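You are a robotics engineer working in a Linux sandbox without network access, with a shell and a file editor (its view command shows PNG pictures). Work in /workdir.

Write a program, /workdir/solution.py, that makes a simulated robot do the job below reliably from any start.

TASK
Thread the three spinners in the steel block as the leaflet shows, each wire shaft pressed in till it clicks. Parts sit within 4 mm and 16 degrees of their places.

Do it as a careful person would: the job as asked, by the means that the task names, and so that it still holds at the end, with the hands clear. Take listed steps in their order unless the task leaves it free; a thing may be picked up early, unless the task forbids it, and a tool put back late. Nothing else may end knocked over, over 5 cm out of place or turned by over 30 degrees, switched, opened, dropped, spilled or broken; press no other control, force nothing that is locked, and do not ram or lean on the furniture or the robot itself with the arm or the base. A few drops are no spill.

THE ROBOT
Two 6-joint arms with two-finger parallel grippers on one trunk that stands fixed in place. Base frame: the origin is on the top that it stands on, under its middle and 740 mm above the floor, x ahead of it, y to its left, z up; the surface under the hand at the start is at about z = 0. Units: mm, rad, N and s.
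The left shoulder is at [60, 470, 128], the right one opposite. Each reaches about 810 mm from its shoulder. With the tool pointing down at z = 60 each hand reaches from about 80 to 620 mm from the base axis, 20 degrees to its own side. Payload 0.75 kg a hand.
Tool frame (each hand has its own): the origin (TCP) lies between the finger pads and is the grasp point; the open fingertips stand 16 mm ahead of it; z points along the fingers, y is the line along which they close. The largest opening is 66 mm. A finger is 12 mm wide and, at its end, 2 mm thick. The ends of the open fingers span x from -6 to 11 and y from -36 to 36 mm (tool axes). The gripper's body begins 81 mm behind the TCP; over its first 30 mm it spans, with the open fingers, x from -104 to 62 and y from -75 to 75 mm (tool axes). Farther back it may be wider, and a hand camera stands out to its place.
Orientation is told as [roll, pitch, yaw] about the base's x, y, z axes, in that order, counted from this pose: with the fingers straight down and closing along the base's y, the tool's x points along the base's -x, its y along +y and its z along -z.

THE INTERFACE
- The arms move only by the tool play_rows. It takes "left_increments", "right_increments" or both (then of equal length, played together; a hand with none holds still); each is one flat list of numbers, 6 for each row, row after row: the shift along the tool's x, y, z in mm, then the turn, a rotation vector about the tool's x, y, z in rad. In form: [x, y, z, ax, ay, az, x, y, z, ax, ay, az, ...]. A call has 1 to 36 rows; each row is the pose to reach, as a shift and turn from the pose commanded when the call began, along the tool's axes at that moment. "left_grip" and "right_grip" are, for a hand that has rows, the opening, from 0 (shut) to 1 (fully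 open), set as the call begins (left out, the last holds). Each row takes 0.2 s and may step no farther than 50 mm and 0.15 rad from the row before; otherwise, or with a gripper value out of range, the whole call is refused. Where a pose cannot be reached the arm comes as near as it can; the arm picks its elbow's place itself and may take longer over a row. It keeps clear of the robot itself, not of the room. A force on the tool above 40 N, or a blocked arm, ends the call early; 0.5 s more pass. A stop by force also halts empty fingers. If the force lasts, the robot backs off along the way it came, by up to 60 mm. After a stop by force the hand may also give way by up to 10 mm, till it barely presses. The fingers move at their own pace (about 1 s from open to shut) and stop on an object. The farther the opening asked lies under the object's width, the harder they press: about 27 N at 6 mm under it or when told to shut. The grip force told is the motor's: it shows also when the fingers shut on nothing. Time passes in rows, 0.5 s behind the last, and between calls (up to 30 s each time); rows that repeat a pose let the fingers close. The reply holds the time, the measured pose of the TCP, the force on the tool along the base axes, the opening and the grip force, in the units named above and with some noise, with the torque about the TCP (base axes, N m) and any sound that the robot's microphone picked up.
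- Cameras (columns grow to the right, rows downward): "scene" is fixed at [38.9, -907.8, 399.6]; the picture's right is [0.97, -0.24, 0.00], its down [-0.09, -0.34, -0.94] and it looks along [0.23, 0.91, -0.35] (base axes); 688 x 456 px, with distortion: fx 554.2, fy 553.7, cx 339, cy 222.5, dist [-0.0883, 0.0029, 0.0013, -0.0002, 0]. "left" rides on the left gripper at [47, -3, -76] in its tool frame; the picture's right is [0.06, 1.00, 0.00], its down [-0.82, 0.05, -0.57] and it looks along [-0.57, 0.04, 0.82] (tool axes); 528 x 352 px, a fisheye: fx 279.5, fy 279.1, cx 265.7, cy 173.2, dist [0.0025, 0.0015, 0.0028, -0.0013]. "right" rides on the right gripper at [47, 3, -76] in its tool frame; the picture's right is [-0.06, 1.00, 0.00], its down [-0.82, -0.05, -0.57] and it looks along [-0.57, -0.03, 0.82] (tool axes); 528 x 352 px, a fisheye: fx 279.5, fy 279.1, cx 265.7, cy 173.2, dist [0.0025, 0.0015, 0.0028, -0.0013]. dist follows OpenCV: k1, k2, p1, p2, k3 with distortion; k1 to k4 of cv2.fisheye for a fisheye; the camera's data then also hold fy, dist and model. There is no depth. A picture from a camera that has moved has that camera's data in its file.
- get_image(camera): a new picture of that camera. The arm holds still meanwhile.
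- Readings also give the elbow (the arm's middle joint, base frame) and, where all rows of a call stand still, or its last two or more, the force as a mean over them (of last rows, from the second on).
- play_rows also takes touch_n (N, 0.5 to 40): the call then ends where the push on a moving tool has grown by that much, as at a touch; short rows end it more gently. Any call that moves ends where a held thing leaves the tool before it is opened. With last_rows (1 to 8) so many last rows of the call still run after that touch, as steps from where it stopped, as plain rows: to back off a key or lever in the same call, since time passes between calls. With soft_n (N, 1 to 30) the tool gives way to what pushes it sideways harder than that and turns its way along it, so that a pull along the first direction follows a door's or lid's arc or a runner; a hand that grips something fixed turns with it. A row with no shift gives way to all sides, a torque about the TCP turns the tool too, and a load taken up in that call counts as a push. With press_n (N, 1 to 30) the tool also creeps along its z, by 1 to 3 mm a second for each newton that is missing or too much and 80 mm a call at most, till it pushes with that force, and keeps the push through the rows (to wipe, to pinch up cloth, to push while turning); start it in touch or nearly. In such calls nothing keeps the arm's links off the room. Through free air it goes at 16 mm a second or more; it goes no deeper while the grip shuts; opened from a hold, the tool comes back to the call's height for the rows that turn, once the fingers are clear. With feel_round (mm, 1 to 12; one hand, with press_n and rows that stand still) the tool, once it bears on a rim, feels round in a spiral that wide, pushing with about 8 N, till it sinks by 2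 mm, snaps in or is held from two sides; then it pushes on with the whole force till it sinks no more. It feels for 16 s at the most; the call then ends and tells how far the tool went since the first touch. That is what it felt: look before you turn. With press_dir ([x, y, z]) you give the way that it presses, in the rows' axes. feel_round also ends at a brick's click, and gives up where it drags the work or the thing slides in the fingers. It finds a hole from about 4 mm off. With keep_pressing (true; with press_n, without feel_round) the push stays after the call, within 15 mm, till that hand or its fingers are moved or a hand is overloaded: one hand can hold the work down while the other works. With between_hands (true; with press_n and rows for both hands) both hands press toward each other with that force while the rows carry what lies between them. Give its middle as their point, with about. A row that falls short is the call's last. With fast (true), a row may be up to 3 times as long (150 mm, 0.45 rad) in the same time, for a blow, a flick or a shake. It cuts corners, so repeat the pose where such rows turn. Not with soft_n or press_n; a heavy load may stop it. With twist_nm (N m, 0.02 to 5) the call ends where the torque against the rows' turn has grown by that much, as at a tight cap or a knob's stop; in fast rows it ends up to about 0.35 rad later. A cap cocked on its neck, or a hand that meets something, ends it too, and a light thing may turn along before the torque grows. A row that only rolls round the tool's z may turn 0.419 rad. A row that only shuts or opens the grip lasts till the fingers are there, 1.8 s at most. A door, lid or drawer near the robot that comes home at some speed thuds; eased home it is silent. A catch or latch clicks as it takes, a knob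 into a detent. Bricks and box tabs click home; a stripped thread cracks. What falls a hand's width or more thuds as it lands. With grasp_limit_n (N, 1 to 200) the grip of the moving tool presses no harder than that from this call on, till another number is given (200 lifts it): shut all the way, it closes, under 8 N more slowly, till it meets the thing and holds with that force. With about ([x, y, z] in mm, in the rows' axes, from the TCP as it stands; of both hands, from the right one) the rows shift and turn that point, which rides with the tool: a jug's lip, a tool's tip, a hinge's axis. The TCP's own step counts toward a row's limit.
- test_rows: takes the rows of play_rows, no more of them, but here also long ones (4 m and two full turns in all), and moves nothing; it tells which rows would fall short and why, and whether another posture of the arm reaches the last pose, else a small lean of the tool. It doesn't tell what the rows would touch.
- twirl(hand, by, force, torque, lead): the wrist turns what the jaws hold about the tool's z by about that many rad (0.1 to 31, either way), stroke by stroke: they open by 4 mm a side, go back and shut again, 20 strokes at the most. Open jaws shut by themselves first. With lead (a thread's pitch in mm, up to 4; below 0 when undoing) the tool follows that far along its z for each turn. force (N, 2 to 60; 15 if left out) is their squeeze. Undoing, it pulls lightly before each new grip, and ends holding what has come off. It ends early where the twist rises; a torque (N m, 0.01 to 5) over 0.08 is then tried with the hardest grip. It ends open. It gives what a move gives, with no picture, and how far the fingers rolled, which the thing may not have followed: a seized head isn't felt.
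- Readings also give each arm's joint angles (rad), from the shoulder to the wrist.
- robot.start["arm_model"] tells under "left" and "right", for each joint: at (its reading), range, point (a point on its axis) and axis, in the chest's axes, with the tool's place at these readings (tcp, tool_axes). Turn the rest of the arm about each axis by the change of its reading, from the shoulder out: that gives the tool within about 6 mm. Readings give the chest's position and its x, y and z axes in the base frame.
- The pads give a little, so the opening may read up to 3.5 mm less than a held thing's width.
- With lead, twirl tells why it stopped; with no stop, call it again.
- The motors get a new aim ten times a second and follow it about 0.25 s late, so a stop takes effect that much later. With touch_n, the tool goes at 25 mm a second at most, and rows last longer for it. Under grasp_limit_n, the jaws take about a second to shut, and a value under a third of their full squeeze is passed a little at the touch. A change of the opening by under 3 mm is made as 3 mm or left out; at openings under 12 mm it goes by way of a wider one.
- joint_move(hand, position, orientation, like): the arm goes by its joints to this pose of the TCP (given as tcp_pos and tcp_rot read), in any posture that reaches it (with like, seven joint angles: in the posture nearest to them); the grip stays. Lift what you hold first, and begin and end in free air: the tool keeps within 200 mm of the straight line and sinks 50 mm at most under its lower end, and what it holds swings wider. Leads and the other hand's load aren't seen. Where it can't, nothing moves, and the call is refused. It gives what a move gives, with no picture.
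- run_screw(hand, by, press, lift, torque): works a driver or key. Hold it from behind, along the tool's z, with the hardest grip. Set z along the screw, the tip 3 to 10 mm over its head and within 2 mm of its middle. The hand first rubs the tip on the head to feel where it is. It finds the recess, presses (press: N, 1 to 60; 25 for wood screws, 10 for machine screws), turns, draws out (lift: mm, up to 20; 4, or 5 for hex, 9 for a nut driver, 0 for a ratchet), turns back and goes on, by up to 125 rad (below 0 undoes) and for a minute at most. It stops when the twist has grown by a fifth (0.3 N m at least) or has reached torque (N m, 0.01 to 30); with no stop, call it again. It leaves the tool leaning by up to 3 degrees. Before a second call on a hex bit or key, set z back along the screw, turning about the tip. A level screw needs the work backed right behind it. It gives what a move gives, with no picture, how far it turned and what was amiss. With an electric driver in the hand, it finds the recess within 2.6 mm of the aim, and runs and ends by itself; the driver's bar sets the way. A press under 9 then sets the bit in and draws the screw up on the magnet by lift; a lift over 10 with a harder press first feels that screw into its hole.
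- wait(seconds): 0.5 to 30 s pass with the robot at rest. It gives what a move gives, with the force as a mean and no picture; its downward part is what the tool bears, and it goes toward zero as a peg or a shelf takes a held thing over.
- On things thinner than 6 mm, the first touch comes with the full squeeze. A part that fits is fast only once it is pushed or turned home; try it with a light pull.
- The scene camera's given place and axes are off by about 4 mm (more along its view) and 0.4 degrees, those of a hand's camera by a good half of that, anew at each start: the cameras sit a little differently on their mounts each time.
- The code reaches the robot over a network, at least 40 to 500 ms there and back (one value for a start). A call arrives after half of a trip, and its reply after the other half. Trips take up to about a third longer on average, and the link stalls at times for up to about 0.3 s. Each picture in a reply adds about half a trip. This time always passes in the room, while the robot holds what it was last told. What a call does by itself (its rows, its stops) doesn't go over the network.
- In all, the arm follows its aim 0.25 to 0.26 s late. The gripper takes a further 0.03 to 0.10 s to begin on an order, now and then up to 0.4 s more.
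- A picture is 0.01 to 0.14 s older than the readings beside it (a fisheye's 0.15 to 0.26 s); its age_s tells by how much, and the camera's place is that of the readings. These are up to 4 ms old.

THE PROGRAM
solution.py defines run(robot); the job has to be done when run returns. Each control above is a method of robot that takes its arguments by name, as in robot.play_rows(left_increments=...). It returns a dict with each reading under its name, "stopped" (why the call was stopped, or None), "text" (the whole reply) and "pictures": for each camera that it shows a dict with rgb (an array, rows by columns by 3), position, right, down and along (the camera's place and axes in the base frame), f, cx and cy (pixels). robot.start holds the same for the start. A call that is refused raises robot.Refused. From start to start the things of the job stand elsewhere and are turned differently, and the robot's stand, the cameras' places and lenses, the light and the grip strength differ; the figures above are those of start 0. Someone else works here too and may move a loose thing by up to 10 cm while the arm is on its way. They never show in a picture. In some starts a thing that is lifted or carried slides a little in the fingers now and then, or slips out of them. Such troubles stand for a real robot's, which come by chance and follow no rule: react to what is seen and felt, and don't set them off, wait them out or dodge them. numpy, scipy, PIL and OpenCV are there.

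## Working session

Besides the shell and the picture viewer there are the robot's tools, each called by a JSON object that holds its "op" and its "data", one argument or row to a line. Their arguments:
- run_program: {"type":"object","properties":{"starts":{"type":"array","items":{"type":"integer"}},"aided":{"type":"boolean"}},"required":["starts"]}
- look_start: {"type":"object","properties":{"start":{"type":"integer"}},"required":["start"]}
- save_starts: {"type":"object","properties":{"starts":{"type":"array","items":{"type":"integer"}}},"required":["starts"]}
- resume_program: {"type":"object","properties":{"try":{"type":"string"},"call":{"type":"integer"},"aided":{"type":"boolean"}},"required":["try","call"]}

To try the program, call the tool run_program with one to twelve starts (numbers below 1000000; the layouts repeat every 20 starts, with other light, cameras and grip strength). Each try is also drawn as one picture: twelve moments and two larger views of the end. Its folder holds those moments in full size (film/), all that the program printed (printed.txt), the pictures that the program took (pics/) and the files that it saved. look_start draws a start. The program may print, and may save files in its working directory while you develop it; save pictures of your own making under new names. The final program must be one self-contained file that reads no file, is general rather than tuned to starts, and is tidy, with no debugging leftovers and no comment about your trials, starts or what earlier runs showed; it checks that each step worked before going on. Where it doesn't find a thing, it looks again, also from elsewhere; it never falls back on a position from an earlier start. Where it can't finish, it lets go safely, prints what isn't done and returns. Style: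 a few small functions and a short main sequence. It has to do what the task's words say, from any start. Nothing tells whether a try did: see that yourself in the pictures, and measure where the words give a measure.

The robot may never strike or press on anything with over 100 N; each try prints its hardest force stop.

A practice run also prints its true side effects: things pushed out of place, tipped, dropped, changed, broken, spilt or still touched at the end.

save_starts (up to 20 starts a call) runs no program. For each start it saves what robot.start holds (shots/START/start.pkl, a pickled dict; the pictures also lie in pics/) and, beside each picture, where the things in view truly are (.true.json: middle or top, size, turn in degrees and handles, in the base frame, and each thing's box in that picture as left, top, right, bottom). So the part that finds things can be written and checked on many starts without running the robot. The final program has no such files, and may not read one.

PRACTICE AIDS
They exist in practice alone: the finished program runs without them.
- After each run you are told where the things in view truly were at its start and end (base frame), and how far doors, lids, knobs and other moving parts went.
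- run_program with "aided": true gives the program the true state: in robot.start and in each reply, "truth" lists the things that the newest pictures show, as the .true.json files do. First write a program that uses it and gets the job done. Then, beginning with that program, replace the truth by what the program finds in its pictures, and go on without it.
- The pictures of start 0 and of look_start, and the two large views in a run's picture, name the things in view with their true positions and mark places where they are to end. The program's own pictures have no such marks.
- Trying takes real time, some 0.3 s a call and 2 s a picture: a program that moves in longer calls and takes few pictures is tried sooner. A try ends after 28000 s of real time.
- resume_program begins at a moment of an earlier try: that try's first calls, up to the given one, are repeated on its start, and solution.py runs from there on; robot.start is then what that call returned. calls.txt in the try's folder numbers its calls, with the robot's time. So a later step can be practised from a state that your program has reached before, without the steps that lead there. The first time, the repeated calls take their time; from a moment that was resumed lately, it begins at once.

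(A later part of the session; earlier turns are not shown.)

```bash
cd /workdir && cat src/0*.py src/10_kin.py src/20_cam.py src/30_hand.py
```

```text
"""Threads three inline spinners. Units: mm, rad; the base frame unless told otherwise."""
import copy

import cv2
import numpy as np
from scipy import ndimage, sparse
from scipy.linalg import block_diag
from scipy.optimize import least_squares
from scipy.spatial import ConvexHull
from scipy.spatial.distance import cdist
from scipy.spatial.transform import Rotation

UP = np.array([0.0, 0.0, 1.0])
TOOL_DOWN = np.diag([-1.0, 1.0, -1.0])


# ---------------------------------------------------------------- geometry and kinematics

def unit(v):
    v = np.asarray(v, float)
    return v / (np.linalg.norm(v, axis=-1, keepdims=True) + 1e-12)


def turn(rotvec):
    return Rotation.from_rotvec(rotvec).as_matrix()


def rotvec(R):
    return Rotation.from_matrix(R).as_rotvec()


def about(axis, angle):
    """Rotations about the x (0), y (1) or z (2) axis, for any array of angles."""
    angle = np.asarray(angle, float)
    R = np.zeros(angle.shape + (3, 3))
    i, j = (axis + 1) % 3, (axis + 2) % 3
    R[..., axis, axis] = 1
    R[..., i, i] = R[..., j, j] = np.cos(angle)
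    R[..., j, i] = np.sin(angle)
    R[..., i, j] = -np.sin(angle)
    return R


def flip(R):
    return np.swapaxes(R, -1, -2)


def apply(R, v):
    return np.einsum('...ij,...j->...i', R, v)


def wrap(angle):
    return (angle + np.pi) % (2 * np.pi) - np.pi


def short_of(value, wanted, scale):
    """A cost for falling short of what is wanted."""
    return (np.maximum(wanted - value, 0) / scale) ** 2


def grid(*values):
    """All combinations of these values, a row each."""
    return np.stack(np.meshgrid(*values, indexing='ij'), -1).reshape(-1, len(values)).astype(float)


def tool_axes(heading, lean=0.0):
    """The tool with its camera facing that heading, the fingers leaning forward from straight down."""
    return about(2, heading) @ about(1, -np.asarray(lean)) @ TOOL_DOWN


JOINT_LOW = np.array([-3.054, -1.815, 0.25, -3.054, 0.12, -3.054])
JOINT_HIGH = np.array([3.054, 1.221, 3.106, 3.054, 2.199, 3.054])
UPPER_ARM, FOREARM, WRIST = np.array([60.0, 0.0, 300.0]), 300.0, 199.8


class Arm:
    """The kinematics of the right (side 1) or left (side -1) arm."""

    def __init__(self, side):
        self.side, self.shoulder, self.axes = side, np.array([60.0, -470.0 * side, 128.0]), np.eye(3)

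    def forward(self, q):
        """TCP, tool axes, elbow and wrist for joint angles q."""
        upper = self.axes @ about(2, self.side * q[..., 0]) @ about(1, q[..., 1])
        fore = upper @ about(1, q[..., 2])
        R = fore @ about(2, self.side * q[..., 3]) @ about(1, q[..., 4]) @ about(2, self.side * q[..., 5])
        elbow = self.shoulder + upper @ UPPER_ARM
        wrist = elbow + FOREARM * fore[..., 2]
        return wrist + WRIST * R[..., 2], R, elbow, wrist

    def inverse(self, p, R):
        """Joint angles for a tool pose, with the wrist bent the way it is at the start; NaN out of reach."""
        w = (p - WRIST * R[..., 2] - self.shoulder) @ self.axes
        out, dist, upper = np.hypot(w[..., 0], w[..., 1]), np.linalg.norm(w, axis=-1), np.linalg.norm(UPPER_ARM)
        cosine = (dist ** 2 + upper ** 2 - FOREARM ** 2) / (2 * dist * upper)
        waist = np.arctan2(w[..., 1], w[..., 0])
        rise = np.arctan2(out, w[..., 2]) - np.arccos(np.where(abs(cosine) < 1, cosine, np.nan))
        lift = rise - np.arctan2(UPPER_ARM[0], UPPER_ARM[2])
        fore = np.arctan2(out - upper * np.sin(rise), w[..., 2] - upper * np.cos(rise))
        M = flip(self.axes @ about(2, waist) @ about(1, fore)) @ R
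        return np.stack([self.side * waist, lift, fore - lift, self.side * np.arctan2(M[..., 1, 2], M[..., 0, 2]),
                         np.arccos(np.clip(M[..., 2, 2], -1, 1)), self.side * np.arctan2(M[..., 2, 1], -M[..., 2, 0])], -1)

    def jacobian(self, q):
        """The TCP's shift and the tool's turn for each joint's turn."""
        p, R = self.forward(q + 1e-6 * np.vstack([np.zeros(6), np.eye(6)]))[:2]
        return np.hstack([p[1:] - p[0], rotvec(R[1:] @ R[0].T)]).T / 1e-6

    def allows(self, q, margin=0.1):
        """Inside the joints' ranges, off the dead points, and the upper arm not leaning back to the wall on the left."""
        back = -UPPER_ARM[2] * np.sin(q[..., 1])
        sideways = (back + 25) * np.sin(q[..., 0]) + 45 * np.cos(q[..., 0])
        return (np.all((q > JOINT_LOW + margin) & (q < JOINT_HIGH - margin), -1) & (back < 200)
                & ((self.side > 0) | (sideways < 114 - 60 * margin)))

    def strain(self, q):
        """Zero in postures that move precisely; it grows near full stretch, a straight wrist and the joints' ends."""
        to_ends = np.minimum(q - JOINT_LOW, JOINT_HIGH - q).min(-1)
        return short_of(q[..., 2], 0.85, 0.3) + short_of(q[..., 4], 0.5, 0.25) + short_of(to_ends, 0.3, 0.2)


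# ---------------------------------------------------------------- hand cameras

def camera_axes(picture):
    u, _, v = np.linalg.svd(np.array([picture['right'], picture['down'], picture['along']]).T)
    return u @ v


class Lens:
    """A fisheye lens: points in the camera's axes to pixels and back."""

    def __init__(self, picture):
        self.focal = np.array([picture['f'], picture['fy']])
        self.centre = np.array([picture['cx'], picture['cy']])
        self.dist = np.r_[np.array(picture['dist'])[::-1], 1.0]

    def pixels(self, points):
        off = np.hypot(points[..., 0], points[..., 1]) + 1e-12
        angle = np.arctan2(off, points[..., 2])
        return points[..., :2] * (angle * np.polyval(self.dist, angle ** 2) / off)[..., None] * self.focal + self.centre

    def rays(self, pixels):
        m = (np.asarray(pixels, float) - self.centre) / self.focal
        bent = np.linalg.norm(m, axis=-1) + 1e-12
        angle = bent
        for _ in range(4):
            angle = bent / np.polyval(self.dist, angle ** 2)
        return np.concatenate([m * (np.sin(angle) / bent)[..., None], np.cos(angle)[..., None]], -1)


def true_camera(hand, p, R, q, errors):
    """The true pose of a camera that is read at (p, R); errors are six joint offsets, then the mount's shift and turn."""
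    p0, R0 = hand.as_read.forward(q)[:2]
    p1, R1 = hand.arm.forward(q + errors[:6])[:2]
    change = R1 @ R0.T
    return p1 + change @ (p - p0 + R @ errors[6:9]), change @ R @ turn(errors[9:])


class View:
    """A picture of a hand's camera, with the true pose of the camera and of the tool."""

    def __init__(self, hand, picture):
        self.hand, self.lens, self.rgb = hand, hand.lens, picture['rgb']
        self.read = (np.array(picture['position'], float), camera_axes(picture), hand.q.copy())
        self.opening, self.even, self.clear = hand.opening, None, None
        self.locate()

    def locate(self):
        self.p, self.R = true_camera(self.hand, *self.read, self.hand.errors)
        shift, axes = self.hand.mount()
        self.tool_R = self.R @ axes.T
        self.tool_p = self.p - self.tool_R @ shift

    def pixels(self, points):
        return self.lens.pixels((np.asarray(points, float) - self.p) @ self.R)

    def rays(self, pixels):
        return self.lens.rays(pixels) @ self.R.T

    def to_fingers(self, rays, margin=1.0):
        """How far these rays go till they meet the hand's own fingers."""
        origin = (self.p - self.tool_p) @ self.tool_R
        return np.min([f.hit(origin, rays @ self.tool_R, self.opening, margin) for f in FINGERS], 0)

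    def balanced(self):
        """The picture with the table's grey at 125."""
        if self.even is None:
            self.even = np.clip(self.rgb * (125 / self.hand.grey), 0, 255).round().astype(np.uint8)
        return self.even

    def uncovered(self):
        """One in the pixels that the fingers don't cover."""
        if self.clear is None:
            rows, columns = self.rgb.shape[:2]
            coarse = np.isinf(self.to_fingers(self.rays(np.mgrid[0.5:columns:2, 0.5:rows:2].T), 0.2))
            self.clear = np.kron(coarse, np.ones((2, 2), np.uint8))
        return self.clear

    def in_hand(self):
        """The same picture, told in the tool's frame."""
        view = copy.copy(self)
        view.even, view.clear = self.balanced(), self.uncovered()
        (view.p, view.R), view.tool_p, view.tool_R = self.hand.mount(), np.zeros(3), np.eye(3)
        return view

    def without(self, held):
        """The same picture, with a thing in the hand counted as cover."""
        view = copy.copy(self)
        view.clear = self.uncovered().copy()
        for piece in held.shape.pieces:
            corners = self.pixels(held.at(piece.points) @ self.tool_R.T + self.tool_p).round().astype(np.int32)
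            cv2.fillConvexPoly(view.clear, cv2.convexHull(corners), 0)
        view.clear = cv2.erode(view.clear, np.ones((5, 5), np.uint8))
        return view

    def on_level(self, pixels, height):
        rays = self.rays(pixels)
        return self.p + rays * ((height - self.p[2]) / np.minimum(rays[..., 2], -1e-3))[..., None]


def crossing(origins, rays):
    """The point nearest to all rays."""
    across = np.eye(3) - rays[:, :, None] * rays[:, None, :]
    return np.linalg.solve(across.sum(0) + 1e-9 * np.eye(3), apply(across, origins).sum(0))


# ---------------------------------------------------------------- one arm with its gripper and camera

FULL_OPENING = 66.0


class Stopped(Exception):
    """A move ended early or went astray."""


class Hand:
    """Works in true joint angles (reading plus offset) and commands ahead of the joints' friction."""

    def __init__(self, robot, name):
        self.robot, self.name, self.side = robot, name, 1 if name == 'right' else -1
        self.arm, self.as_read, self.lens = Arm(self.side), Arm(self.side), Lens(robot.start['pictures'][name])
        self.errors, self.mounts, self.grey = np.zeros(12), [], None
        self.held, self.clicked = None, False
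        self.lag = np.array([[-3.0, -36.0, -14.0, -4.0, -5.0, -4.0], [3.0, -2.0, 3.0, 4.0, 5.0, 4.0]]) * 1e-3
        self.read(robot.start)
        self.aim = self.q.copy()

    def read(self, reply):
        """Takes in a reply; the joint readings are sharpened by the finer readings of the tool."""
        self.reply, self.opening = reply, reply[self.name + '_opening']
        self.force = np.array(reply[self.name + '_force'], float)
        self.clicked |= any(line.startswith('heard') and ('snap' in line or 'click' in line)
                            for line in reply.get('text', '').splitlines())
        q = np.delete(reply[self.name + '_joint angles'], 2)
        self.read_p = np.array(reply[self.name + '_tcp_pos'], float)
        self.read_R = Rotation.from_euler('xyz', reply[self.name + '_tcp_rot']).as_matrix() @ TOOL_DOWN
        p, R = self.as_read.forward(q)[:2]
        weight = np.array([8.0] * 3 + [1000.0] * 3)
        J = self.as_read.jacobian(q) * weight[:, None]
        gap = np.r_[self.read_p - p, rotvec(self.read_R @ R.T)] * weight
        self.q = q + np.linalg.solve(J.T @ J + 1e6 * np.eye(6), J.T @ gap)

    @property
    def joints(self):
        return self.q + self.errors[:6]

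    @property
    def pose(self):
        return self.arm.forward(self.joints)[:2]

    def mount(self):
        """The camera's true place and axes in the tool's frame."""
        mean = np.median(self.mounts, 0)
        axes = turn(mean[3:])
        return mean[:3] + axes @ self.errors[6:9], axes @ turn(self.errors[9:])

    def look(self):
        picture = self.robot.get_image(camera=self.name)['pictures'][self.name]
        self.mounts.append(np.r_[(picture['position'] - self.read_p) @ self.read_R,
                                 rotvec(self.read_R.T @ camera_axes(picture))])
        return View(self, picture)

    def sync(self):
        """Makes the commanded pose known again. The hand has to be in free air."""
        self.aim = self.q + self.lag.mean(0)
        p, R = self.as_read.forward(self.aim)[:2]
        angles = Rotation.from_matrix(R @ TOOL_DOWN).as_euler('xyz')
        self.read(self.robot.joint_move(hand=self.name, position=p.tolist(), orientation=angles.tolist(),
                                        like=np.insert(self.aim, 2, 0).tolist()))

    def send(self, aims, **options):
        """Plays these commanded joint angles as rows, with more rows where a step is too long."""
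        aims = np.vstack([self.aim, aims])
        p, R = self.as_read.forward(aims)[:2]
        size = np.maximum(np.linalg.norm(np.diff(p, axis=0), axis=1) / 44,
                          np.linalg.norm(rotvec(R[1:] @ flip(R[:-1])), axis=1) / 0.135)
        aims = np.vstack([np.linspace(a, b, int(n) + 2)[1:] for a, b, n in zip(aims, aims[1:], size)])
        for part in np.array_split(aims, -(-len(aims) // 36)):
            p0, R0 = self.as_read.forward(self.aim)[:2]
            p, R = self.as_read.forward(part)[:2]
            rows = np.hstack([(p - p0) @ R0, rotvec(R0.T @ R)])
            self.going = part[-1]  #D
            self.read(self.robot.play_rows(**{self.name + '_increments': rows.ravel().tolist()}, **options))
            self.aim = part[-1]
            if self.reply['stopped']:
                self.aim = self.q.copy()
                raise Stopped(self.reply['stopped'])

    def follow(self, path, learn=True, hold=3, **options):
        """Moves through these true joint angles, a row each, and learns the friction from where it ends."""
        at, aim, way, aims = self.q, self.aim, np.zeros(6), []
        for q in np.asarray(path) - self.errors[:6]:
            moves = abs(q - at) > 8e-4
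            way = np.where(moves, np.sign(q - at), way)
            at = np.where(moves, q, at)
            aim = np.where(moves, q + np.where(way > 0, self.lag[1], self.lag[0]), aim)
            aims.append(aim)
        first = np.asarray(path)[min(2, len(path) - 1)] - self.joints
        taken_up = self.q + self.lag.mean(0) + 0.4 * np.sign(first) * np.diff(self.lag, axis=0)[0]
        start = self.q
        self.send([np.where(abs(first) > 8e-4, taken_up, self.aim)] + aims + [aim] * hold, **options)
        if learn:
            self.learn_lag(way, at - start)

    def learn_lag(self, way, travel):
        surprise = np.clip(self.aim - self.q - np.where(way > 0, self.lag[1], self.lag[0]), -0.012, 0.012)
        gain = np.where(way == 0, 0, np.where(abs(travel) > 0.008, 0.6, 0.25))
        self.lag += gain * surprise * np.array([np.where(way < 0, 1, 0.4), np.where(way > 0, 1, 0.4)])

    def swing(self, corners, step):
        """Goes through these postures, straight in joint space, easing in and out."""
        corners = np.vstack([self.joints, corners])
        dense = np.linspace(corners[:-1], corners[1:], 12, axis=1).reshape(-1, 6)
        p, R = self.arm.forward(dense)[:2]
        rows = np.r_[0, np.maximum(np.linalg.norm(np.diff(p, axis=0), axis=1) / step,
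                                   np.linalg.norm(rotvec(R[1:] @ flip(R[:-1])), axis=1) / 0.125) + 1e-9].cumsum()
        share = np.r_[0.5, np.ones(int(rows[-1])), 0.5].cumsum()
        self.follow(np.array([np.interp(share / share[-1] * rows[-1], rows, q) for q in dense.T]).T)

    def line(self, p, R=None, step=12.0, **options):
        """Takes the TCP straight to a pose, step mm a row."""
        p0, R0 = self.pose
        spin = np.zeros(3) if R is None else rotvec(R @ R0.T)
        rows = int(max(np.linalg.norm(p - p0) / step, np.linalg.norm(spin) / 0.08)) + 1
        share = np.arange(1, rows + 1)[:, None] / rows
        path = self.arm.inverse(p0 + share * (p - p0), turn(share * spin) @ R0)
        if not self.arm.allows(path, -0.02).all():
            raise Stopped('out of reach')
        self.follow(path, **options)

    def home_in(self, p, R, way, stops, within):
        """Comes up to a pose from this way, halting at each distance; again if it ends too far to the side."""
        for _ in range(4):
            for back in stops:
                self.line(p + back * way, R, step=6)
            if np.linalg.norm(np.cross(self.pose[0] - p, way)) < within:
                return
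            stops = stops[-2:]

    def grip(self, opening, rows=1, **options):
        rest = self.q + self.lag.mean(0) + 0.5 * (self.aim - self.q - self.lag.mean(0))
        self.send([rest] * rows, **{self.name + '_grip': float(np.clip(opening / FULL_OPENING, 0, 1))}, **options)

cat: 'src/0*.py': No such file or directory
```

```bash
cd /workdir && cat src/40_calib.py src/50_room.py
```

```text
# ---------------------------------------------------------------- self-calibration

ERROR_SPREAD = np.r_[np.radians([3.0] * 6), [3.0] * 3, np.radians([0.25] * 3)]


def features(view):
    grey = cv2.cvtColor(view.rgb, cv2.COLOR_RGB2GRAY)
    grey = np.clip(grey * (190.0 / np.percentile(grey, 97)), 0, 255).astype(np.uint8)
    free = cv2.erode(view.uncovered(), np.ones((15, 15), np.uint8))
    points, marks = cv2.SIFT_create(900, contrastThreshold=0.02, enable_precise_upscale=True).detectAndCompute(
        grey, free)
    if marks is None:
        return np.zeros((0, 2)), np.zeros((0, 128), np.float32)
    return np.array([k.pt for k in points]), np.sqrt(marks / marks.sum(1, keepdims=True))


def matches(view_a, found_a, view_b, found_b):
    """Indices of features that look alike and agree with one motion of the camera."""
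    (pixels_a, marks_a), (pixels_b, marks_b) = found_a, found_b
    if min(len(marks_a), len(marks_b)) < 15:
        return np.zeros((2, 0), int)
    gap = np.sqrt(np.maximum(2 - 2 * marks_a @ marks_b.T, 0))
    best, second = np.partition(gap, 1, axis=1)[:, :2].T
    a, b = np.arange(len(gap)), gap.argmin(1)
    rays_a, rays_b = view_a.lens.rays(pixels_a), view_b.lens.rays(pixels_b[b])
    good = (gap.argmin(0)[b] == a) & (best < 0.72 * second) & (best < 0.4) & (rays_a[:, 2] > 0.3) & (rays_b[:, 2] > 0.3)
    if good.sum() < 12:
        return np.zeros((2, 0), int)
    flat_a, flat_b = (r[good, :2] / r[good, 2:] for r in (rays_a, rays_b))
    agree = cv2.findEssentialMat(flat_a, flat_b, np.eye(3), cv2.RANSAC, 0.999, 0.004)[1]
    if agree is None or agree.sum() < 12:
        return np.zeros((2, 0), int)
    return np.array([a[good], b[good]])[:, agree[:, 0] > 0]


def tracks(views):
    """Spots seen in three views or more: (view, spot) and pixel of each sighting, and the spots' rough places."""
    found = [features(v) for v in views]
    first = np.cumsum([0] + [len(f[0]) for f in found])
    links = np.hstack([matches(views[i], found[i], views[j], found[j]) + first[[i, j], None]
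                       for i in range(len(views)) for j in range(i)])
    graph = sparse.coo_matrix((np.ones(links.shape[1]), tuple(links)), (first[-1], first[-1]))
    group = sparse.csgraph.connected_components(graph, directed=False)[1]
    seen_in = np.repeat(np.arange(len(views)), np.diff(first))
    pixels = np.vstack([f[0] for f in found])
    rays = np.vstack([v.rays(f[0]) for v, f in zip(views, found)])
    origins = np.array([v.p for v in views])[seen_in]
    sightings, spots = [], []
    for g in np.flatnonzero(np.bincount(group) >= 3):
        members = np.flatnonzero(group == g)
        members = members[np.bincount(seen_in[members])[seen_in[members]] == 1]
        if len(members) < 3 or np.ptp(origins[members], axis=0).max() < 40:
            continue
        spot = crossing(origins[members], rays[members])
        if np.median((unit(spot - origins[members]) * rays[members]).sum(1)) > 0.99 and abs(spot[2] - 100) < 300:
            sightings += [(seen_in[m], len(spots), m) for m in members]
            spots.append(spot)
    view, spot, member = np.array(sightings, int).reshape(-1, 3).T
    return view, spot, pixels[member], np.array(spots)


def camera_poses(views, hands, errors):
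    poses = [true_camera(v.hand, *v.read, errors[hands.index(v.hand)]) for v in views]
    return np.array([p for p, _ in poses]), np.array([R for _, R in poses])


def calibrate(hands, views):
    """Bundle adjustment of both arms' joint offsets and camera mounts. Gives the spots and the misfit in pixels."""
    view, spot, pixels, spots = tracks(views)
    errors, spread = np.array([h.errors for h in hands]), np.tile(ERROR_SPREAD, len(hands))
    lens = views[0].lens
    for step in range(16):
        p, R = camera_poses(views, hands, errors)
        moved = [camera_poses(views, hands, errors + 1e-5 * d.reshape(errors.shape)) for d in np.eye(errors.size)]
        by_error = np.stack([np.hstack([p1 - p, rotvec(R1 @ flip(R))]) / 1e-5 for p1, R1 in moved], -1)
        arm = spots[spot] - p[view]
        local = apply(flip(R[view]), arm)
        misfit = pixels - lens.pixels(local)
        by_spot = np.stack([(lens.pixels(local + 1e-3 * d) - pixels + misfit) / 1e-3 for d in np.eye(3)], -1) @ flip(R[view])
        size = np.linalg.norm(misfit, axis=1)
        weight = (1 / 0.3 / np.sqrt(1 + (size / max(0.4, 20 * 0.6 ** step)) ** 2))[:, None, None]
        A = np.concatenate([-by_spot, np.cross(by_spot, arm[:, None])], -1) @ by_error[view] * weight
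        B, r = by_spot * weight, misfit[..., None] * weight
        sums = sparse.csr_matrix((np.ones(len(spot)), (spot, np.arange(len(spot)))))
        BB, BA, Br = ((sums @ (flip(B) @ M).reshape(len(spot), -1)).reshape(len(spots), 3, -1) for M in (B, A, r))
        BB = np.linalg.inv(BB + 1e-4 * np.eye(3))
        normal = (flip(A) @ A).sum(0) - (flip(BA) @ BB @ BA).sum(0) + np.diag(spread ** -2)
        pull = (flip(A) @ r).sum(0) - (flip(BA) @ BB @ Br).sum(0) - (errors.ravel() / spread ** 2)[:, None]
        change = np.linalg.solve(normal, pull)
        spots += (BB @ (Br - BA @ change))[..., 0]
        errors += change.reshape(errors.shape)
    for hand, e in zip(hands, errors):
        hand.errors = e
    for v in views:
        v.locate()
    return spots[np.bincount(spot, size < 1.0) >= 3], float(np.median(size))


def table_grey(views):
    """The table's colour in these pictures."""
    pixels, found = np.mgrid[4:528:8, 4:352:8].T.reshape(-1, 2), []
    for view in views:
        x, y = view.on_level(pixels, 0.0)[:, :2].T
        found.append(view.rgb[pixels[:, 1], pixels[:, 0]][(abs(x - 280) < 180) & (abs(y) < 480) & (view.uncovered()[pixels[:, 1], pixels[:, 0]] > 0)])
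    colours = np.vstack(found) + 1.0
    warmth = colours[:, 0] / colours[:, 2]
    return np.median(colours[warmth < 1.1 * np.percentile(warmth, 30)], 0)


# ---------------------------------------------------------------- clearance of gripper and arm

def highest(normals, offsets, points):
    """How far each point lies outside the farthest of some planes."""
    heights = normals.astype(points.dtype) @ points.reshape(-1, 3).T
    heights += offsets.astype(points.dtype)[:, None]
    return heights.max(0).reshape(points.shape[:-1])


class Solid:
    """A convex piece of the gripper in the tool's frame; jaw tells which way it travels on opening."""

    def __init__(self, corners, jaw=0):
        hull = ConvexHull(corners)
        self.faces, self.jaw = np.unique(hull.equations.round(6), axis=0), jaw
        self.outline = np.unique(np.linspace(corners[:, None], corners[None], 5).reshape(-1, 3), axis=0)
        self.outline = self.outline[(abs(self.outline @ self.faces[:, :3].T + self.faces[:, 3]) < 0.01).sum(1) >= 2]

    def gap(self, points, opening):
        offset = self.faces[:, 3] - self.faces[:, 1] * self.jaw * opening / 2
        return highest(self.faces[:, :3], offset, points)

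    def hit(self, origin, rays, opening, margin):
        """How far along each ray this piece begins, grown by the margin; infinity where the ray misses."""
        height = self.faces[:, :3] @ (origin - [0, self.jaw * opening / 2, 0]) + self.faces[:, 3] - margin
        slope = rays @ self.faces[:, :3].T
        at = -height / np.where(slope == 0, 1e-9, slope)
        enter, leave = np.where(slope < 0, at, 0).max(-1), np.where(slope >= 0, at, np.inf).min(-1)
        return np.where(enter < leave, enter, np.inf)

    def edges(self, opening):
        return self.outline + [0, self.jaw * opening / 2, 0]


FINGERS = [Solid(corners * [1, jaw, 1], jaw) for corners in (
    np.vstack([grid((-5, 9.5), (0, 3), 16), grid((-30, 30), (0, 40), -73)]),
    grid((-30, 30), (14, 42), (-42, -73))) for jaw in (1, -1)]
GRIPPER = FINGERS + [Solid(grid((-25, 25), (-79, 79), (-103, -72))), Solid(grid((20, 64), (-12, 12), (-96, -71))),
                     Solid(grid((-121, -35), (-25, 25), (-143, -95))), Solid(grid((-42, 40), (-40, 40), (-235, -100)))]
FOREARM_RADIUS, LOAD_RADIUS = 47.0, 3.0
# About how far the gripper moves for one rad of each joint.
LEVER = np.array([500.0, 500, 400, 200, 220, 130])


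def rod(a, b, radius, spacing=5.0):
    """Balls (x, y, z, radius) along a line."""
    a, b = np.asarray(a, float), np.asarray(b, float)
    points = np.linspace(a, b, int(np.linalg.norm(b - a) / spacing) + 2)
    return np.c_[points, np.broadcast_to(radius, len(points))]


class Slab:
    """A box in the room: its middle, its axes and half its size."""

    def __init__(self, middle, axes, half):
        self.middle, self.axes, self.half = np.asarray(middle, float), axes, np.asarray(half, float)

    def gap(self, points):
        normals = np.vstack([self.axes.T, -self.axes.T])
        return highest(normals, -normals @ self.middle - np.tile(self.half, 2), points)


WALL = Slab((0, 1085, 0), np.eye(3), (2000, 500, 2000))


class Room:
    """What one hand has to keep clear of: balls (x, y, z, radius), slabs, the table and the robot."""

    def __init__(self, hand, other, balls=(), slabs=()):
        p, _, elbow, wrist = other.arm.forward(other.joints)
        robot = [rod((0, 0, 0), (-150, 0, 500), 60, 40), rod(other.arm.shoulder, elbow, 70, 50),
                 rod(elbow, wrist, 60, 50), rod(wrist, p, 110, 50), np.r_[hand.arm.shoulder - 40 * UP, 70][None]]
        self.hand, self.balls, self.slabs = hand, np.vstack(robot + list(balls)), [WALL] + list(slabs)
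        self.sunk = 0.0

    def to_slabs(self, points):
        points = points + self.sunk * UP
        return np.min([points[..., 2]] + [s.gap(points) for s in self.slabs], 0)

    def to_balls(self, points, balls):
        return (cdist(points.reshape(-1, 3), balls[:, :3]) - balls[:, 3]).min(1, initial=99).reshape(points.shape[:-1])

    def gaps(self, q, opening, load=None):
        """For each posture: the least gap of the fingers with their load (points in the tool's frame), and of the rest."""
        p, R, elbow, wrist = self.hand.arm.forward(q)
        near = self.balls[cdist((p + wrist) / 2, self.balls[:, :3]).min(0) < 220 + self.balls[:, 3]]
        local, radii = ((near[:, :3] - p[:, None]) @ R).astype(np.float32), near[:, 3].astype(np.float32)
        gaps = [np.minimum((solid.gap(local, opening) - radii).min(1, initial=99),
                           self.to_slabs(p[:, None] + solid.edges(opening) @ flip(R)).min(1)) for solid in GRIPPER]
        forearm = np.linspace(elbow, wrist, 9, axis=1)
        gaps.append(np.minimum(self.to_balls(forearm, self.balls[self.balls[:, 2] + self.balls[:, 3] > 60]),
                               self.to_slabs(forearm)).min(1) - FOREARM_RADIUS)
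        front = np.minimum(gaps[0], gaps[1])
        if load is not None:
            points = p[:, None] + load @ flip(R)
            front = np.minimum(front, np.minimum(self.to_balls(points, near), self.to_slabs(points)).min(1) - LOAD_RADIUS)
        return front, np.min(gaps[2:], 0)

    def room_at(self, q, opening, load=None):
        """The least gap of anything on the arm; far below zero outside the arm's limits."""
        fine, gap = self.hand.arm.allows(q, 0.02), np.full(len(q), -99.0)
        if fine.any():
            front, rest = self.gaps(q[fine], opening, load)
            gap[fine] = np.minimum(front, rest - 4)
        return gap

    def route(self, goal, wanted):
        """Postures to pass on the way to a goal, with more room the farther they are from both ends; or None."""
        ends, opening, load = np.array([self.hand.joints, goal]), self.hand.opening, self.hand.held and self.hand.held.load()
        at_ends = self.room_at(ends, opening, load)
        p, R = self.hand.arm.forward(ends)[:2]

        def free(q):
            away = cdist(q * LEVER, ends * LEVER)
            least = np.minimum(wanted, (at_ends - 1 + 0.08 * away).min(1))
            return self.room_at(q, opening, load) > np.where(away.min(1) < 150, least, np.maximum(least, 0))

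        above = np.vstack([self.hand.arm.inverse(p + rise * UP - back * R[..., 2], R)
                           for rise in (0, 25, 60, 120, 200) for back in (0, 40) if rise or back])
        way = shortest_way(np.vstack([ends, above[free(above)]]), free)
        return grown_way(ends, free) if way is None else way

    def travel(self, goal):
        for wanted, step in ((22.0, 36.0), (12.0, 24.0), (6.0, 14.0)):
            way = self.route(goal, wanted)
            if way is not None:
                note('  narrow way', wanted) if wanted < 20 else 0  #D
                return self.hand.swing(way, step)
        raise Stopped('no free way')

    def pictures_from(self, postures):
        views = []
        for q in postures:
            self.travel(q)
            views.append(self.hand.look())
        return views


def passable(a, b, free):
    return free(np.linspace(a, b, int(np.linalg.norm((b - a) * LEVER) / 12) + 3)[1:-1]).all()


def shortest_way(nodes, free, known=()):
    """The nodes after the first on the shortest free way to the second; links are checked only as they come up."""
    length, checked = cdist(nodes * LEVER, nodes * LEVER) + 30, set(known)
    while True:
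        before = sparse.csgraph.dijkstra(length, indices=1, return_predecessors=True)[1]
        if before[0] < 0:
            return None
        way = [0]
        while way[-1] != 1:
            way.append(before[way[-1]])
        for a, b in zip(way, way[1:]):
            if (a, b) not in checked and not passable(nodes[a], nodes[b], free):
                length[a, b] = length[b, a] = 0
                break
            checked.add((a, b))
        else:
            return nodes[way[1:]]


def grown_way(ends, free, rounds=120):
    """A way between two postures, found by growing a tree of free steps from each till they meet; or None."""
    rng, trees = np.random.default_rng(0), [[[end]] for end in ends]
    for k in range(rounds):
        tips = [np.array([branch[-1] for branch in tree]) for tree in trees]
        own, other = tips[k % 2], tips[1 - k % 2]
        aims = rng.choice(np.vstack(tips), 10) + rng.normal(size=(10, 6)) * rng.uniform(40, 300) / LEVER
        nearest = cdist(aims * LEVER, own * LEVER).argmin(1)
        steps = own[nearest] + unit((aims - own[nearest]) * LEVER) / LEVER * np.arange(12, 121, 12)[:, None, None]
        counts = free(steps.reshape(-1, 6)).reshape(-1, 10).cumprod(0).sum(0)
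        grown = [trees[k % 2][nearest[j]] + [steps[counts[j] - 1, j]] for j in np.flatnonzero(counts)]
        trees[k % 2] += grown
        for branch in grown[:3]:
            met = trees[1 - k % 2][np.linalg.norm((other - branch[-1]) * LEVER, axis=1).argmin()]
            if passable(branch[-1], met[-1], free):
                inner = (branch + met[::-1])[::-1 if k % 2 else 1][1:-1]
                order = [0, *range(2, len(inner) + 2), 1]
                return shortest_way(np.vstack([ends, inner]), free, zip(order, order[1:]))
    return None
```

```bash
cd /workdir && cat src/55_shapes.py src/58_recipe.py src/60_survey.py
```

```text
# ---------------------------------------------------------------- what the things look like

# Mean and spread of log brightness, log red/green and log green/blue, with the table as the grey of 125.
MATERIALS = {
    'grey': ((-0.10, 0.00, 0.00), (0.35, 0.03, 0.035)),
    'wood': ((0.02, 0.17, 0.31), (0.28, 0.035, 0.07)),
    'white': ((0.40, 0.02, 0.03), (0.18, 0.03, 0.045)),
    'black': ((-0.90, 0.07, 0.09), (0.32, 0.07, 0.11)),
    'brass': ((-0.32, 0.25, 0.77), (0.38, 0.06, 0.17)),
    'purple': ((-0.45, 0.30, -0.57), (0.40, 0.08, 0.17)),
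    'green': ((-0.64, -0.28, 0.90), (0.42, 0.11, 0.25)),
    'orange': ((-0.66, 0.66, 0.68), (0.42, 0.11, 0.22)),
    'red': ((-0.50, 0.93, 0.14), (0.32, 0.19, 0.10)),
    'yellow': ((-0.06, 0.14, 1.05), (0.25, 0.035, 0.22)),
}


def colour_features(rgb):
    red, green, blue = np.moveaxis(np.log((rgb + 8.0) / 133), -1, 0)
    return np.stack([(red + green + blue) / 3, red - green, green - blue], -1)


def belief_tables():
    """For each material, how sure a colour (in steps of 4) is to be of it."""
    grid = colour_features(np.mgrid[2:256:4, 2:256:4, 2:256:4].reshape(3, -1).T)
    odds = {name: (1 + (((grid - mean) / spread) ** 2).sum(1) / 8) ** -5.5 / np.prod(spread)
            for name, (mean, spread) in MATERIALS.items()}
    total = sum(odds.values())
    tables = {name: (o / total).astype(np.float32) for name, o in odds.items()}
    tables['steel'] = tables['grey'] + tables['white'] + 0.5 * tables['black']
    tables['silver'] = 0.3 * tables['grey'] + tables['white']
    return tables


BELIEF = belief_tables()


def belief(rgb, material):
    step = np.clip(rgb, 0, 255).astype(np.int32) >> 2
    return BELIEF[material][(step[..., 0] << 12) + (step[..., 1] << 6) + step[..., 2]]


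class Piece:
    """A convex piece of a thing, and at how many spots its outline is looked for.

    A piece that faces one way is a mark on the surface; one of two points is a thin line.
    """

    def __init__(self, points, material, spots, weight=1.0, faces=None):
        self.points, self.material, self.spots = np.asarray(points, float), material, spots
        self.weight, self.faces = weight, faces
        self.hull = ConvexHull(self.points) if faces is None and len(points) > 2 else None

    def skin(self):
        """Small balls all over its surface."""
        if len(self.points) == 2:
            return rod(*self.points, 1.0, 3.0)
        corners = self.points[self.hull.simplices]
        points = np.linspace(corners, np.roll(corners, 1, 1), 12).reshape(-1, 3)
        points = points[np.unique(points // 4.5, axis=0, return_index=True)[1]]
        return np.c_[points, np.full(len(points), 0.5)]


def lathe(*profile):
    """Points of a body that is round about z, from (radius, height) pairs."""
    angle = np.arange(24) * np.pi / 12
    return np.vstack([np.c_[r * np.cos(angle + k / 8), r * np.sin(angle + k / 8), np.full(24, z)]
                      for k, (r, z) in enumerate(profile)])


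def holes(height):
    return [Piece(lathe((2.0, z)), 'hole', 10, 0.5, faces) for z, faces in ((height - 0.5, UP), (0.5, -UP))]


def spoon(tip_x=7.75, tip_z=10.5, slant=0.49, length=46.4, width=32.7, taper=0.21, bow=2.9, cup=2.7):
    """Points of the blade's cupped, egg-shaped shell; it hangs toward +x."""
    ring, angle = np.repeat([1.0, 0.85, 0.55], 40), np.tile(np.arange(40) * np.pi / 20, 3)
    along, across = ring * np.cos(angle), ring * np.sin(angle)
    across = across * (1 + taper * along)
    flat = np.c_[bow * (1 - along ** 2) - cup * across ** 2, across * width / 2, -(1 + along) * length / 2]
    return flat @ about(1, -slant).T + [tip_x, 0, tip_z]


class Shape:
    """A kind of thing: its pieces in its own frame, whose z runs up the hole from the lower mouth."""

    def __init__(self, kind, colour, pieces):
        self.kind, self.colour, self.pieces = kind, colour, pieces
        self.points = np.vstack([piece.points for piece in pieces])
        self.middle = (pieces[0].points.min(0) + pieces[0].points.max(0)) / 2
        self.balls = np.vstack([np.zeros((0, 4))] + [piece.skin() for piece in pieces if piece.faces is None])

    def __str__(self):
        return f'{self.colour} {self.kind}'


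def bead(colour):
    height = np.linspace(-6, 6, 11)
    return Shape('bead', colour, [Piece(lathe(*zip(np.sqrt(6.5 ** 2 - height ** 2), height + 6)), colour, 32)] + holes(12))


def skirt(colour):
    return Shape('skirt', colour, [Piece(lathe((14.3, 2.5), (14.8, 11), (12, 23), (7.9, 34)), colour, 48, 0.2),
                                   Piece(lathe((7.5, 34), (7.5, 46.5), (6, 48)), colour, 32)] + holes(48)[:1])


def blade(colour):
    return Shape('blade', colour, [Piece(spoon(), 'brass' if colour == 'gold' else 'silver', 60),
                                   Piece(lathe((4.5, 0), (4.5, 14)), 'brass', 28)] + holes(14))


WEIGHT = Shape('weight', 'brass', [Piece(lathe((5.4, 0), (6.5, 2), (7, 6), (6.8, 13), (5.9, 20), (3.2, 26)), 'brass', 44)] + holes(26))
WIRE_TIP, EYE_END = 141.0, -17.0
WIRE = Shape('wire', 'steel', [Piece(lathe((3.6, 0), (3.6, 39.5)), 'steel', 40, 0.5), Piece(lathe((6, -3), (6, 0)), 'brass', 24),
                               Piece(lathe((3.9, 39.5), (1.3, 43.5)), 'brass', 16),
                               Piece([(0, 0, 46), (0, 0, WIRE_TIP)], 'steel', 30)])


# ---------------------------------------------------------------- fitting a shape's outline to pictures

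FAN = np.stack([f(np.arange(48) * np.pi / 24) for f in (np.cos, np.sin)], 1)


def outline(shape, eyes):
    """Spots on a shape's outline as seen from these eyes (in its frame), their outward normals and their weights."""
    ahead = unit(unit(shape.points - eyes[:, None]).mean(1))
    aside = unit(np.cross(ahead, [0.31, 0.52, 0.8]))
    fan = FAN @ np.stack([aside, np.cross(ahead, aside)], 1)
    each = np.arange(len(eyes))[:, None]

    def flat(points):
        rays = points - eyes[:, None]
        return rays / np.maximum(rays @ ahead[..., None], 1.0)

    spots, normals, limits = [], [], []
    for piece in shape.pieces:
        reach = flat(piece.points) @ flip(fan)
        corners = piece.points[reach.argmax(1)]
        sides = np.roll(corners, -1, 1) - corners
        length = np.linalg.norm(flat(corners + sides) - flat(corners), axis=-1) + 1e-12
        ends = length.cumsum(1)
        at = (np.arange(piece.spots) + 0.5) / piece.spots * ends[:, -1:]
        k = (at[..., None] > ends[:, None]).sum(-1)
        spots.append(corners[each, k] + sides[each, k] * (1 - (ends[each, k] - at) / length[each, k])[..., None])
        normals.append(unit(np.cross(sides[each, k], spots[-1] - eyes[:, None])))
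        limits.append(reach.max(1)[:, None] + 0.002)
    weights = []
    for piece, on_piece in zip(shape.pieces, spots):
        reach = flat(on_piece) @ flip(fan)
        weight = np.full(on_piece.shape[:2], piece.weight)
        if piece.faces is not None:
            weight *= unit(eyes[:, None] - on_piece) @ piece.faces > 0.3
        for other, limit in zip(shape.pieces, limits):
            if other is not piece and other.hull:
                if piece.faces is None or not np.isclose(other.points[:, 2], piece.points[0, 2], atol=0.6).any():
                    weight *= ~(reach < limit).all(-1)
        weights.append(weight)
    return np.concatenate(spots, 1), np.concatenate(normals, 1), np.concatenate(weights, 1)


def edge_signs(piece, colours):
    """How much each step (of 0.6 pixels) along the normals looks like this piece's outline, from 0 to 1."""
    bright = colours[..., 4:-4, :].mean(-1) + 30
    if len(piece.points) == 2:
        colours = ndimage.uniform_filter1d(colours, 3, axis=1)
        left, right = (colours[..., 4:-4, :] - colours[..., s, :] for s in (slice(None, -8), slice(8, None)))
        ridge = np.sqrt(np.maximum((left * right).sum(-1), 0)) / bright
        return ridge ** 2 / (ridge ** 2 + 0.15 ** 2)
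    change = colours[..., 5:-3, :] - colours[..., 3:-5, :]
    if piece.material == 'hole':
        edge = np.maximum(change.mean(-1), 0) / bright
        return edge ** 2 / (edge ** 2 + 0.15 ** 2)
    edge = np.linalg.norm(change, axis=-1) / bright
    own = belief(colours, piece.material)
    inside, outside = (own[..., :-8] + own[..., 2:-6]) / 2, (own[..., 8:] + own[..., 6:-2]) / 2
    return edge ** 2 / (edge ** 2 + 0.15 ** 2) * (0.12 + 0.88 * inside) * (1 - 0.7 * outside)


def read_outline(shape, p, R, views, blur, grown, pivot):
    """For each spot of the outline: pose lever, how far out the edge seems (pixels), its trust, its weight, its match."""
    eyes = (np.array([v.p for v in views]) - p) @ R
    spots, normals, weights = outline(shape, eyes)
    pixel = np.linalg.norm(spots - eyes[:, None], axis=-1, keepdims=True) / 280
    reach = int(blur * 2.4 / 0.6) + 1
    steps = 0.6 * np.arange(-reach - 4, reach + 5)
    colours, seen = [], []
    for view, at, out in zip(views, p + spots @ R.T, normals * pixel @ R.T):
        start = view.pixels(at)
        where = (start[:, None] + (steps + grown)[:, None] * (view.pixels(at + out) - start)[:, None]).astype(np.float32)
        colours.append(cv2.remap(view.balanced(), where[..., 0], where[..., 1], cv2.INTER_LINEAR))
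        seen.append(cv2.remap(view.uncovered(), where[..., 0], where[..., 1], cv2.INTER_NEAREST))
    colours, seen, steps = np.array(colours, np.float32), np.array(seen, bool), steps[4:-4]
    parts = np.split(colours, np.cumsum([piece.spots for piece in shape.pieces])[:-1], 1)
    signs = np.concatenate([edge_signs(*pair) for pair in zip(shape.pieces, parts)], 1) * seen[..., 4:-4]
    weights = weights * seen[..., reach + 2:reach + 7].all(-1)
    odds = signs ** 2 * np.exp(-0.5 * (steps / blur) ** 2) + 1e-9
    total = odds.sum(-1)
    mean = odds @ steps / total
    sharp = np.clip(1 - (odds @ steps ** 2 / total - mean ** 2) / blur ** 2, 0.4, 1)
    levers = np.concatenate([normals, np.cross(spots - pivot, normals)], -1) / pixel
    match = signs[..., reach - 1:reach + 2].max(-1)
    return levers, mean / sharp, sharp * total / (total + 0.03 * blur), weights, match


class Sighting:
    """A shape's pose, with how well it matches the pictures and how well they pin it down."""

    def __init__(self, shape, p, R):
        self.shape, self.p, self.R = shape, np.array(p, float), np.array(R, float)
        self.match, self.score, self.spread = 0.0, 0.0, np.full(6, np.inf)

    def at(self, local):
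        return self.p + np.asarray(local, float) @ self.R.T

    def depth_of(self, points):
        """How far inside the thing each point lies; below zero outside."""
        local = np.c_[(points - self.p) @ self.R, np.ones(len(points))]
        return np.max([-(local @ piece.hull.equations.T).max(1) for piece in self.shape.pieces if piece.hull], 0)

    def in_frame(self, p, R):
        """The same pose, told in the frame (p, R)."""
        return Sighting(self.shape, (self.p - p) @ R, R.T @ self.R)

    def from_frame(self, p, R):
        return Sighting(self.shape, p + R @ self.p, R @ self.R)

    @property
    def balls(self):
        return np.c_[self.at(self.shape.balls[:, :3]), self.shape.balls[:, 3]]

    @property
    def middle(self):
        return self.at(self.shape.middle)

    @property
    def axis(self):
        return self.R[:, 2]

    @property
    def heading(self):
        return np.arctan2(self.R[1, 0], self.R[0, 0])


def fit(guess, views, shift=8.0, swivel=0.4, blurs=(4, 3, 2, 1.5, 1, 1, 1), axes=np.eye(3), pivot=None):
    """The pose near a guess at which the outline meets the edges in the pictures.

    shift and swivel tell how far off the guess may be, along and about the given axes through the pivot.
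    """
    shape, pivot = guess.shape, guess.shape.middle if pivot is None else pivot
    place, R, grown, own = guess.at(pivot), guess.R, 0.0, guess.R.T @ axes
    prior = block_diag(*(own / np.square(leeway) @ own.T for leeway in (shift, swivel)), 0.3 ** -2)
    for blur in blurs:
        levers, offsets, trust, weights, match = read_outline(shape, place - R @ pivot, R, views, blur, grown, pivot)
        levers = np.concatenate([levers, np.ones_like(levers[..., :1])], -1).reshape(-1, 7)
        weighted = levers.T * (trust * weights).ravel() / blur ** 2
        normal = weighted @ levers + prior
        moved = np.r_[(place - guess.at(pivot)) @ guess.R, rotvec(guess.R.T @ R), grown]
        step = np.linalg.solve(normal, weighted @ offsets.ravel() - prior @ moved)
        place, R, grown = place + R @ step[:3], R @ turn(step[3:6]), grown + step[6]
    found = Sighting(shape, place - R @ pivot, R)
    found.match = (match * weights).sum() / (weights.sum() + 2)
    found.spread = np.sqrt(np.diag(np.linalg.inv(normal)))[:6]
    return found


def share_of(material, points, views):
    """The share of these points (a set for each picture) that show this material."""
    beliefs = []
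    for view, own in zip(views, points):
        where = view.pixels(own)[None].astype(np.float32)
        clear = cv2.remap(view.uncovered(), where, None, cv2.INTER_NEAREST) > 0
        beliefs.extend(belief(cv2.remap(view.balanced(), where, None, cv2.INTER_LINEAR)[clear], material))
    return (np.sum(beliefs) + 0.3) / (len(beliefs) + 1)


def contrast(seen, views):
    """How well a sighting's pieces are filled with their colours, and what lies round the main piece is not."""
    spots, normals, _ = outline(seen.shape, (np.array([v.p for v in views]) - seen.p) @ seen.R)
    main, filled = seen.shape.pieces[0], []
    for piece, rim in zip(seen.shape.pieces, np.split(spots, np.cumsum([p.spots for p in seen.shape.pieces]), 1)):
        if piece.hull:
            middle = piece.points.mean(0)
            filled.append(share_of(piece.material, seen.at(middle + np.hstack([0.3 * (rim - middle), 0.7 * (rim - middle)])), views))
    round_it = main.material != 'steel' and share_of(main.material, seen.at(spots + 3 * normals)[:, :main.spots], views)
    return np.prod(filled) ** (1 / len(filled)) * (1 - round_it)


def best_fit(guesses, views, **options):
    """Of the fits that start from these guesses, the one whose outline and colours agree best with the pictures."""
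    fits = [fit(guess, views, **options) for guess in guesses]
    for seen in fits:
        seen.score = seen.match * contrast(seen, views)
    return max(fits, key=lambda s: s.score)


# The tilts (degrees, about the thing's y) at which each kind comes to rest, and the headings tried for each.
RESTS = {'bead': [(0, 1)], 'weight': [(0, 1), (90, 8)], 'skirt': [(0, 1), (100, 8)], 'blade': [(-50, 10), (120, 10)],
         'wire': [(90, 24)]}


def best_views(views, point, count=7):
    """The nearest pictures that show this point."""
    def shows(view):
        return (abs(view.pixels(point) - view.lens.centre) < [250, 162]).all() and np.isinf(
            view.to_fingers(unit(point - view.p)[None], 2.0))[0]
    return sorted(filter(shows, views), key=lambda v: np.linalg.norm(v.p - point))[:count]


def identify(shape, point, views):
    """The best pose of a shape whose middle is near this point, however it may lie."""
    pixel = np.mean([np.linalg.norm(v.p - point) for v in views]) / 280
    coarse = np.maximum(np.array([5.0, 4.0, 3.0, 2.0]) / pixel * np.ptp(shape.pieces[0].points, axis=0).max() / 45, 2)
    poses = [about(2, 2 * np.pi * k / count) @ about(1, np.radians(tilt))
             for tilt, count in RESTS[shape.kind] for k in range(count)]
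    swivel = 0.01 if shape.kind == 'bead' else 0.4
    rough = [fit(Sighting(shape, point - R @ shape.middle, R), views, swivel=swivel, blurs=[*coarse, 1.5]) for R in poses]
    return best_fit(sorted(rough, key=lambda s: -s.match)[:3], views, swivel=swivel, blurs=(2, 2, 1.5, 1, 1, 1))


# ---------------------------------------------------------------- the leaflet's recipe

SKIRTS = {colour: skirt(colour) for colour in ('purple', 'green', 'orange')}
BEADS = {colour: bead(colour) for colour in ('white', 'yellow', 'black', 'purple', 'red')}
GOLD, SILVER = blade('gold'), blade('silver')
# The leaflet's steps in their order: what goes on the wire at each label.
STEPS = [{'purple': WIRE, 'green': WIRE, 'orange': WIRE},
         SKIRTS,
         {'purple': WEIGHT, 'green': WEIGHT, 'orange': WEIGHT},
         {'purple': BEADS['white'], 'green': BEADS['yellow'], 'orange': BEADS['black']},
         {'purple': BEADS['purple'], 'green': GOLD, 'orange': GOLD},
         {'purple': SILVER, 'green': BEADS['red'], 'orange': BEADS['white']},
         {'purple': BEADS['red']}]
# The way the blades point, from the direction purple to orange.
BLADE_HEADING = np.radians(-21.0)


# ---------------------------------------------------------------- the survey of the table

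SURVEY_HEIGHT = 240.0
# x, y, heading and lean (degrees) of the right hand; the left hand's poses are their mirror images.
SURVEY_POSES = [(300, -60, 60, 15), (170, -10, 10, 5), (200, -70, -30, 35), (320, -40, -90, -15), (430, -70, -70, -20),
                (430, -150, -100, 5), (430, -250, -70, -30), (330, -280, 0, 0), (440, -170, 20, 60), (180, -160, 20, 15),
                (290, -430, 60, 25), (420, -330, 140, 15), (440, -380, 100, -15), (220, -410, 10, -5)]


def parked(hand):
    return hand.arm.inverse(np.array([260.0, -400.0 * hand.side, 280.0]), tool_axes(0.0))


def survey(hands):
    """Pictures of the whole table from well above the tallest things."""
    views, slabs = [], [Slab((300, 0, 0), np.eye(3), (300, 600, 180))]
    for hand, other in (hands, hands[::-1]):
        Room(hand, other, slabs=slabs).travel(parked(hand))
    for hand, other in (hands, hands[::-1]):
        room, (x, y, heading, lean) = Room(hand, other, slabs=slabs), np.array(SURVEY_POSES).T
        places = np.c_[x, y * hand.side, np.full(len(x), SURVEY_HEIGHT)]
        views += room.pictures_from(hand.arm.inverse(places, tool_axes(np.radians(heading * hand.side), np.radians(lean))))
        room.travel(parked(hand))
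    return views
```

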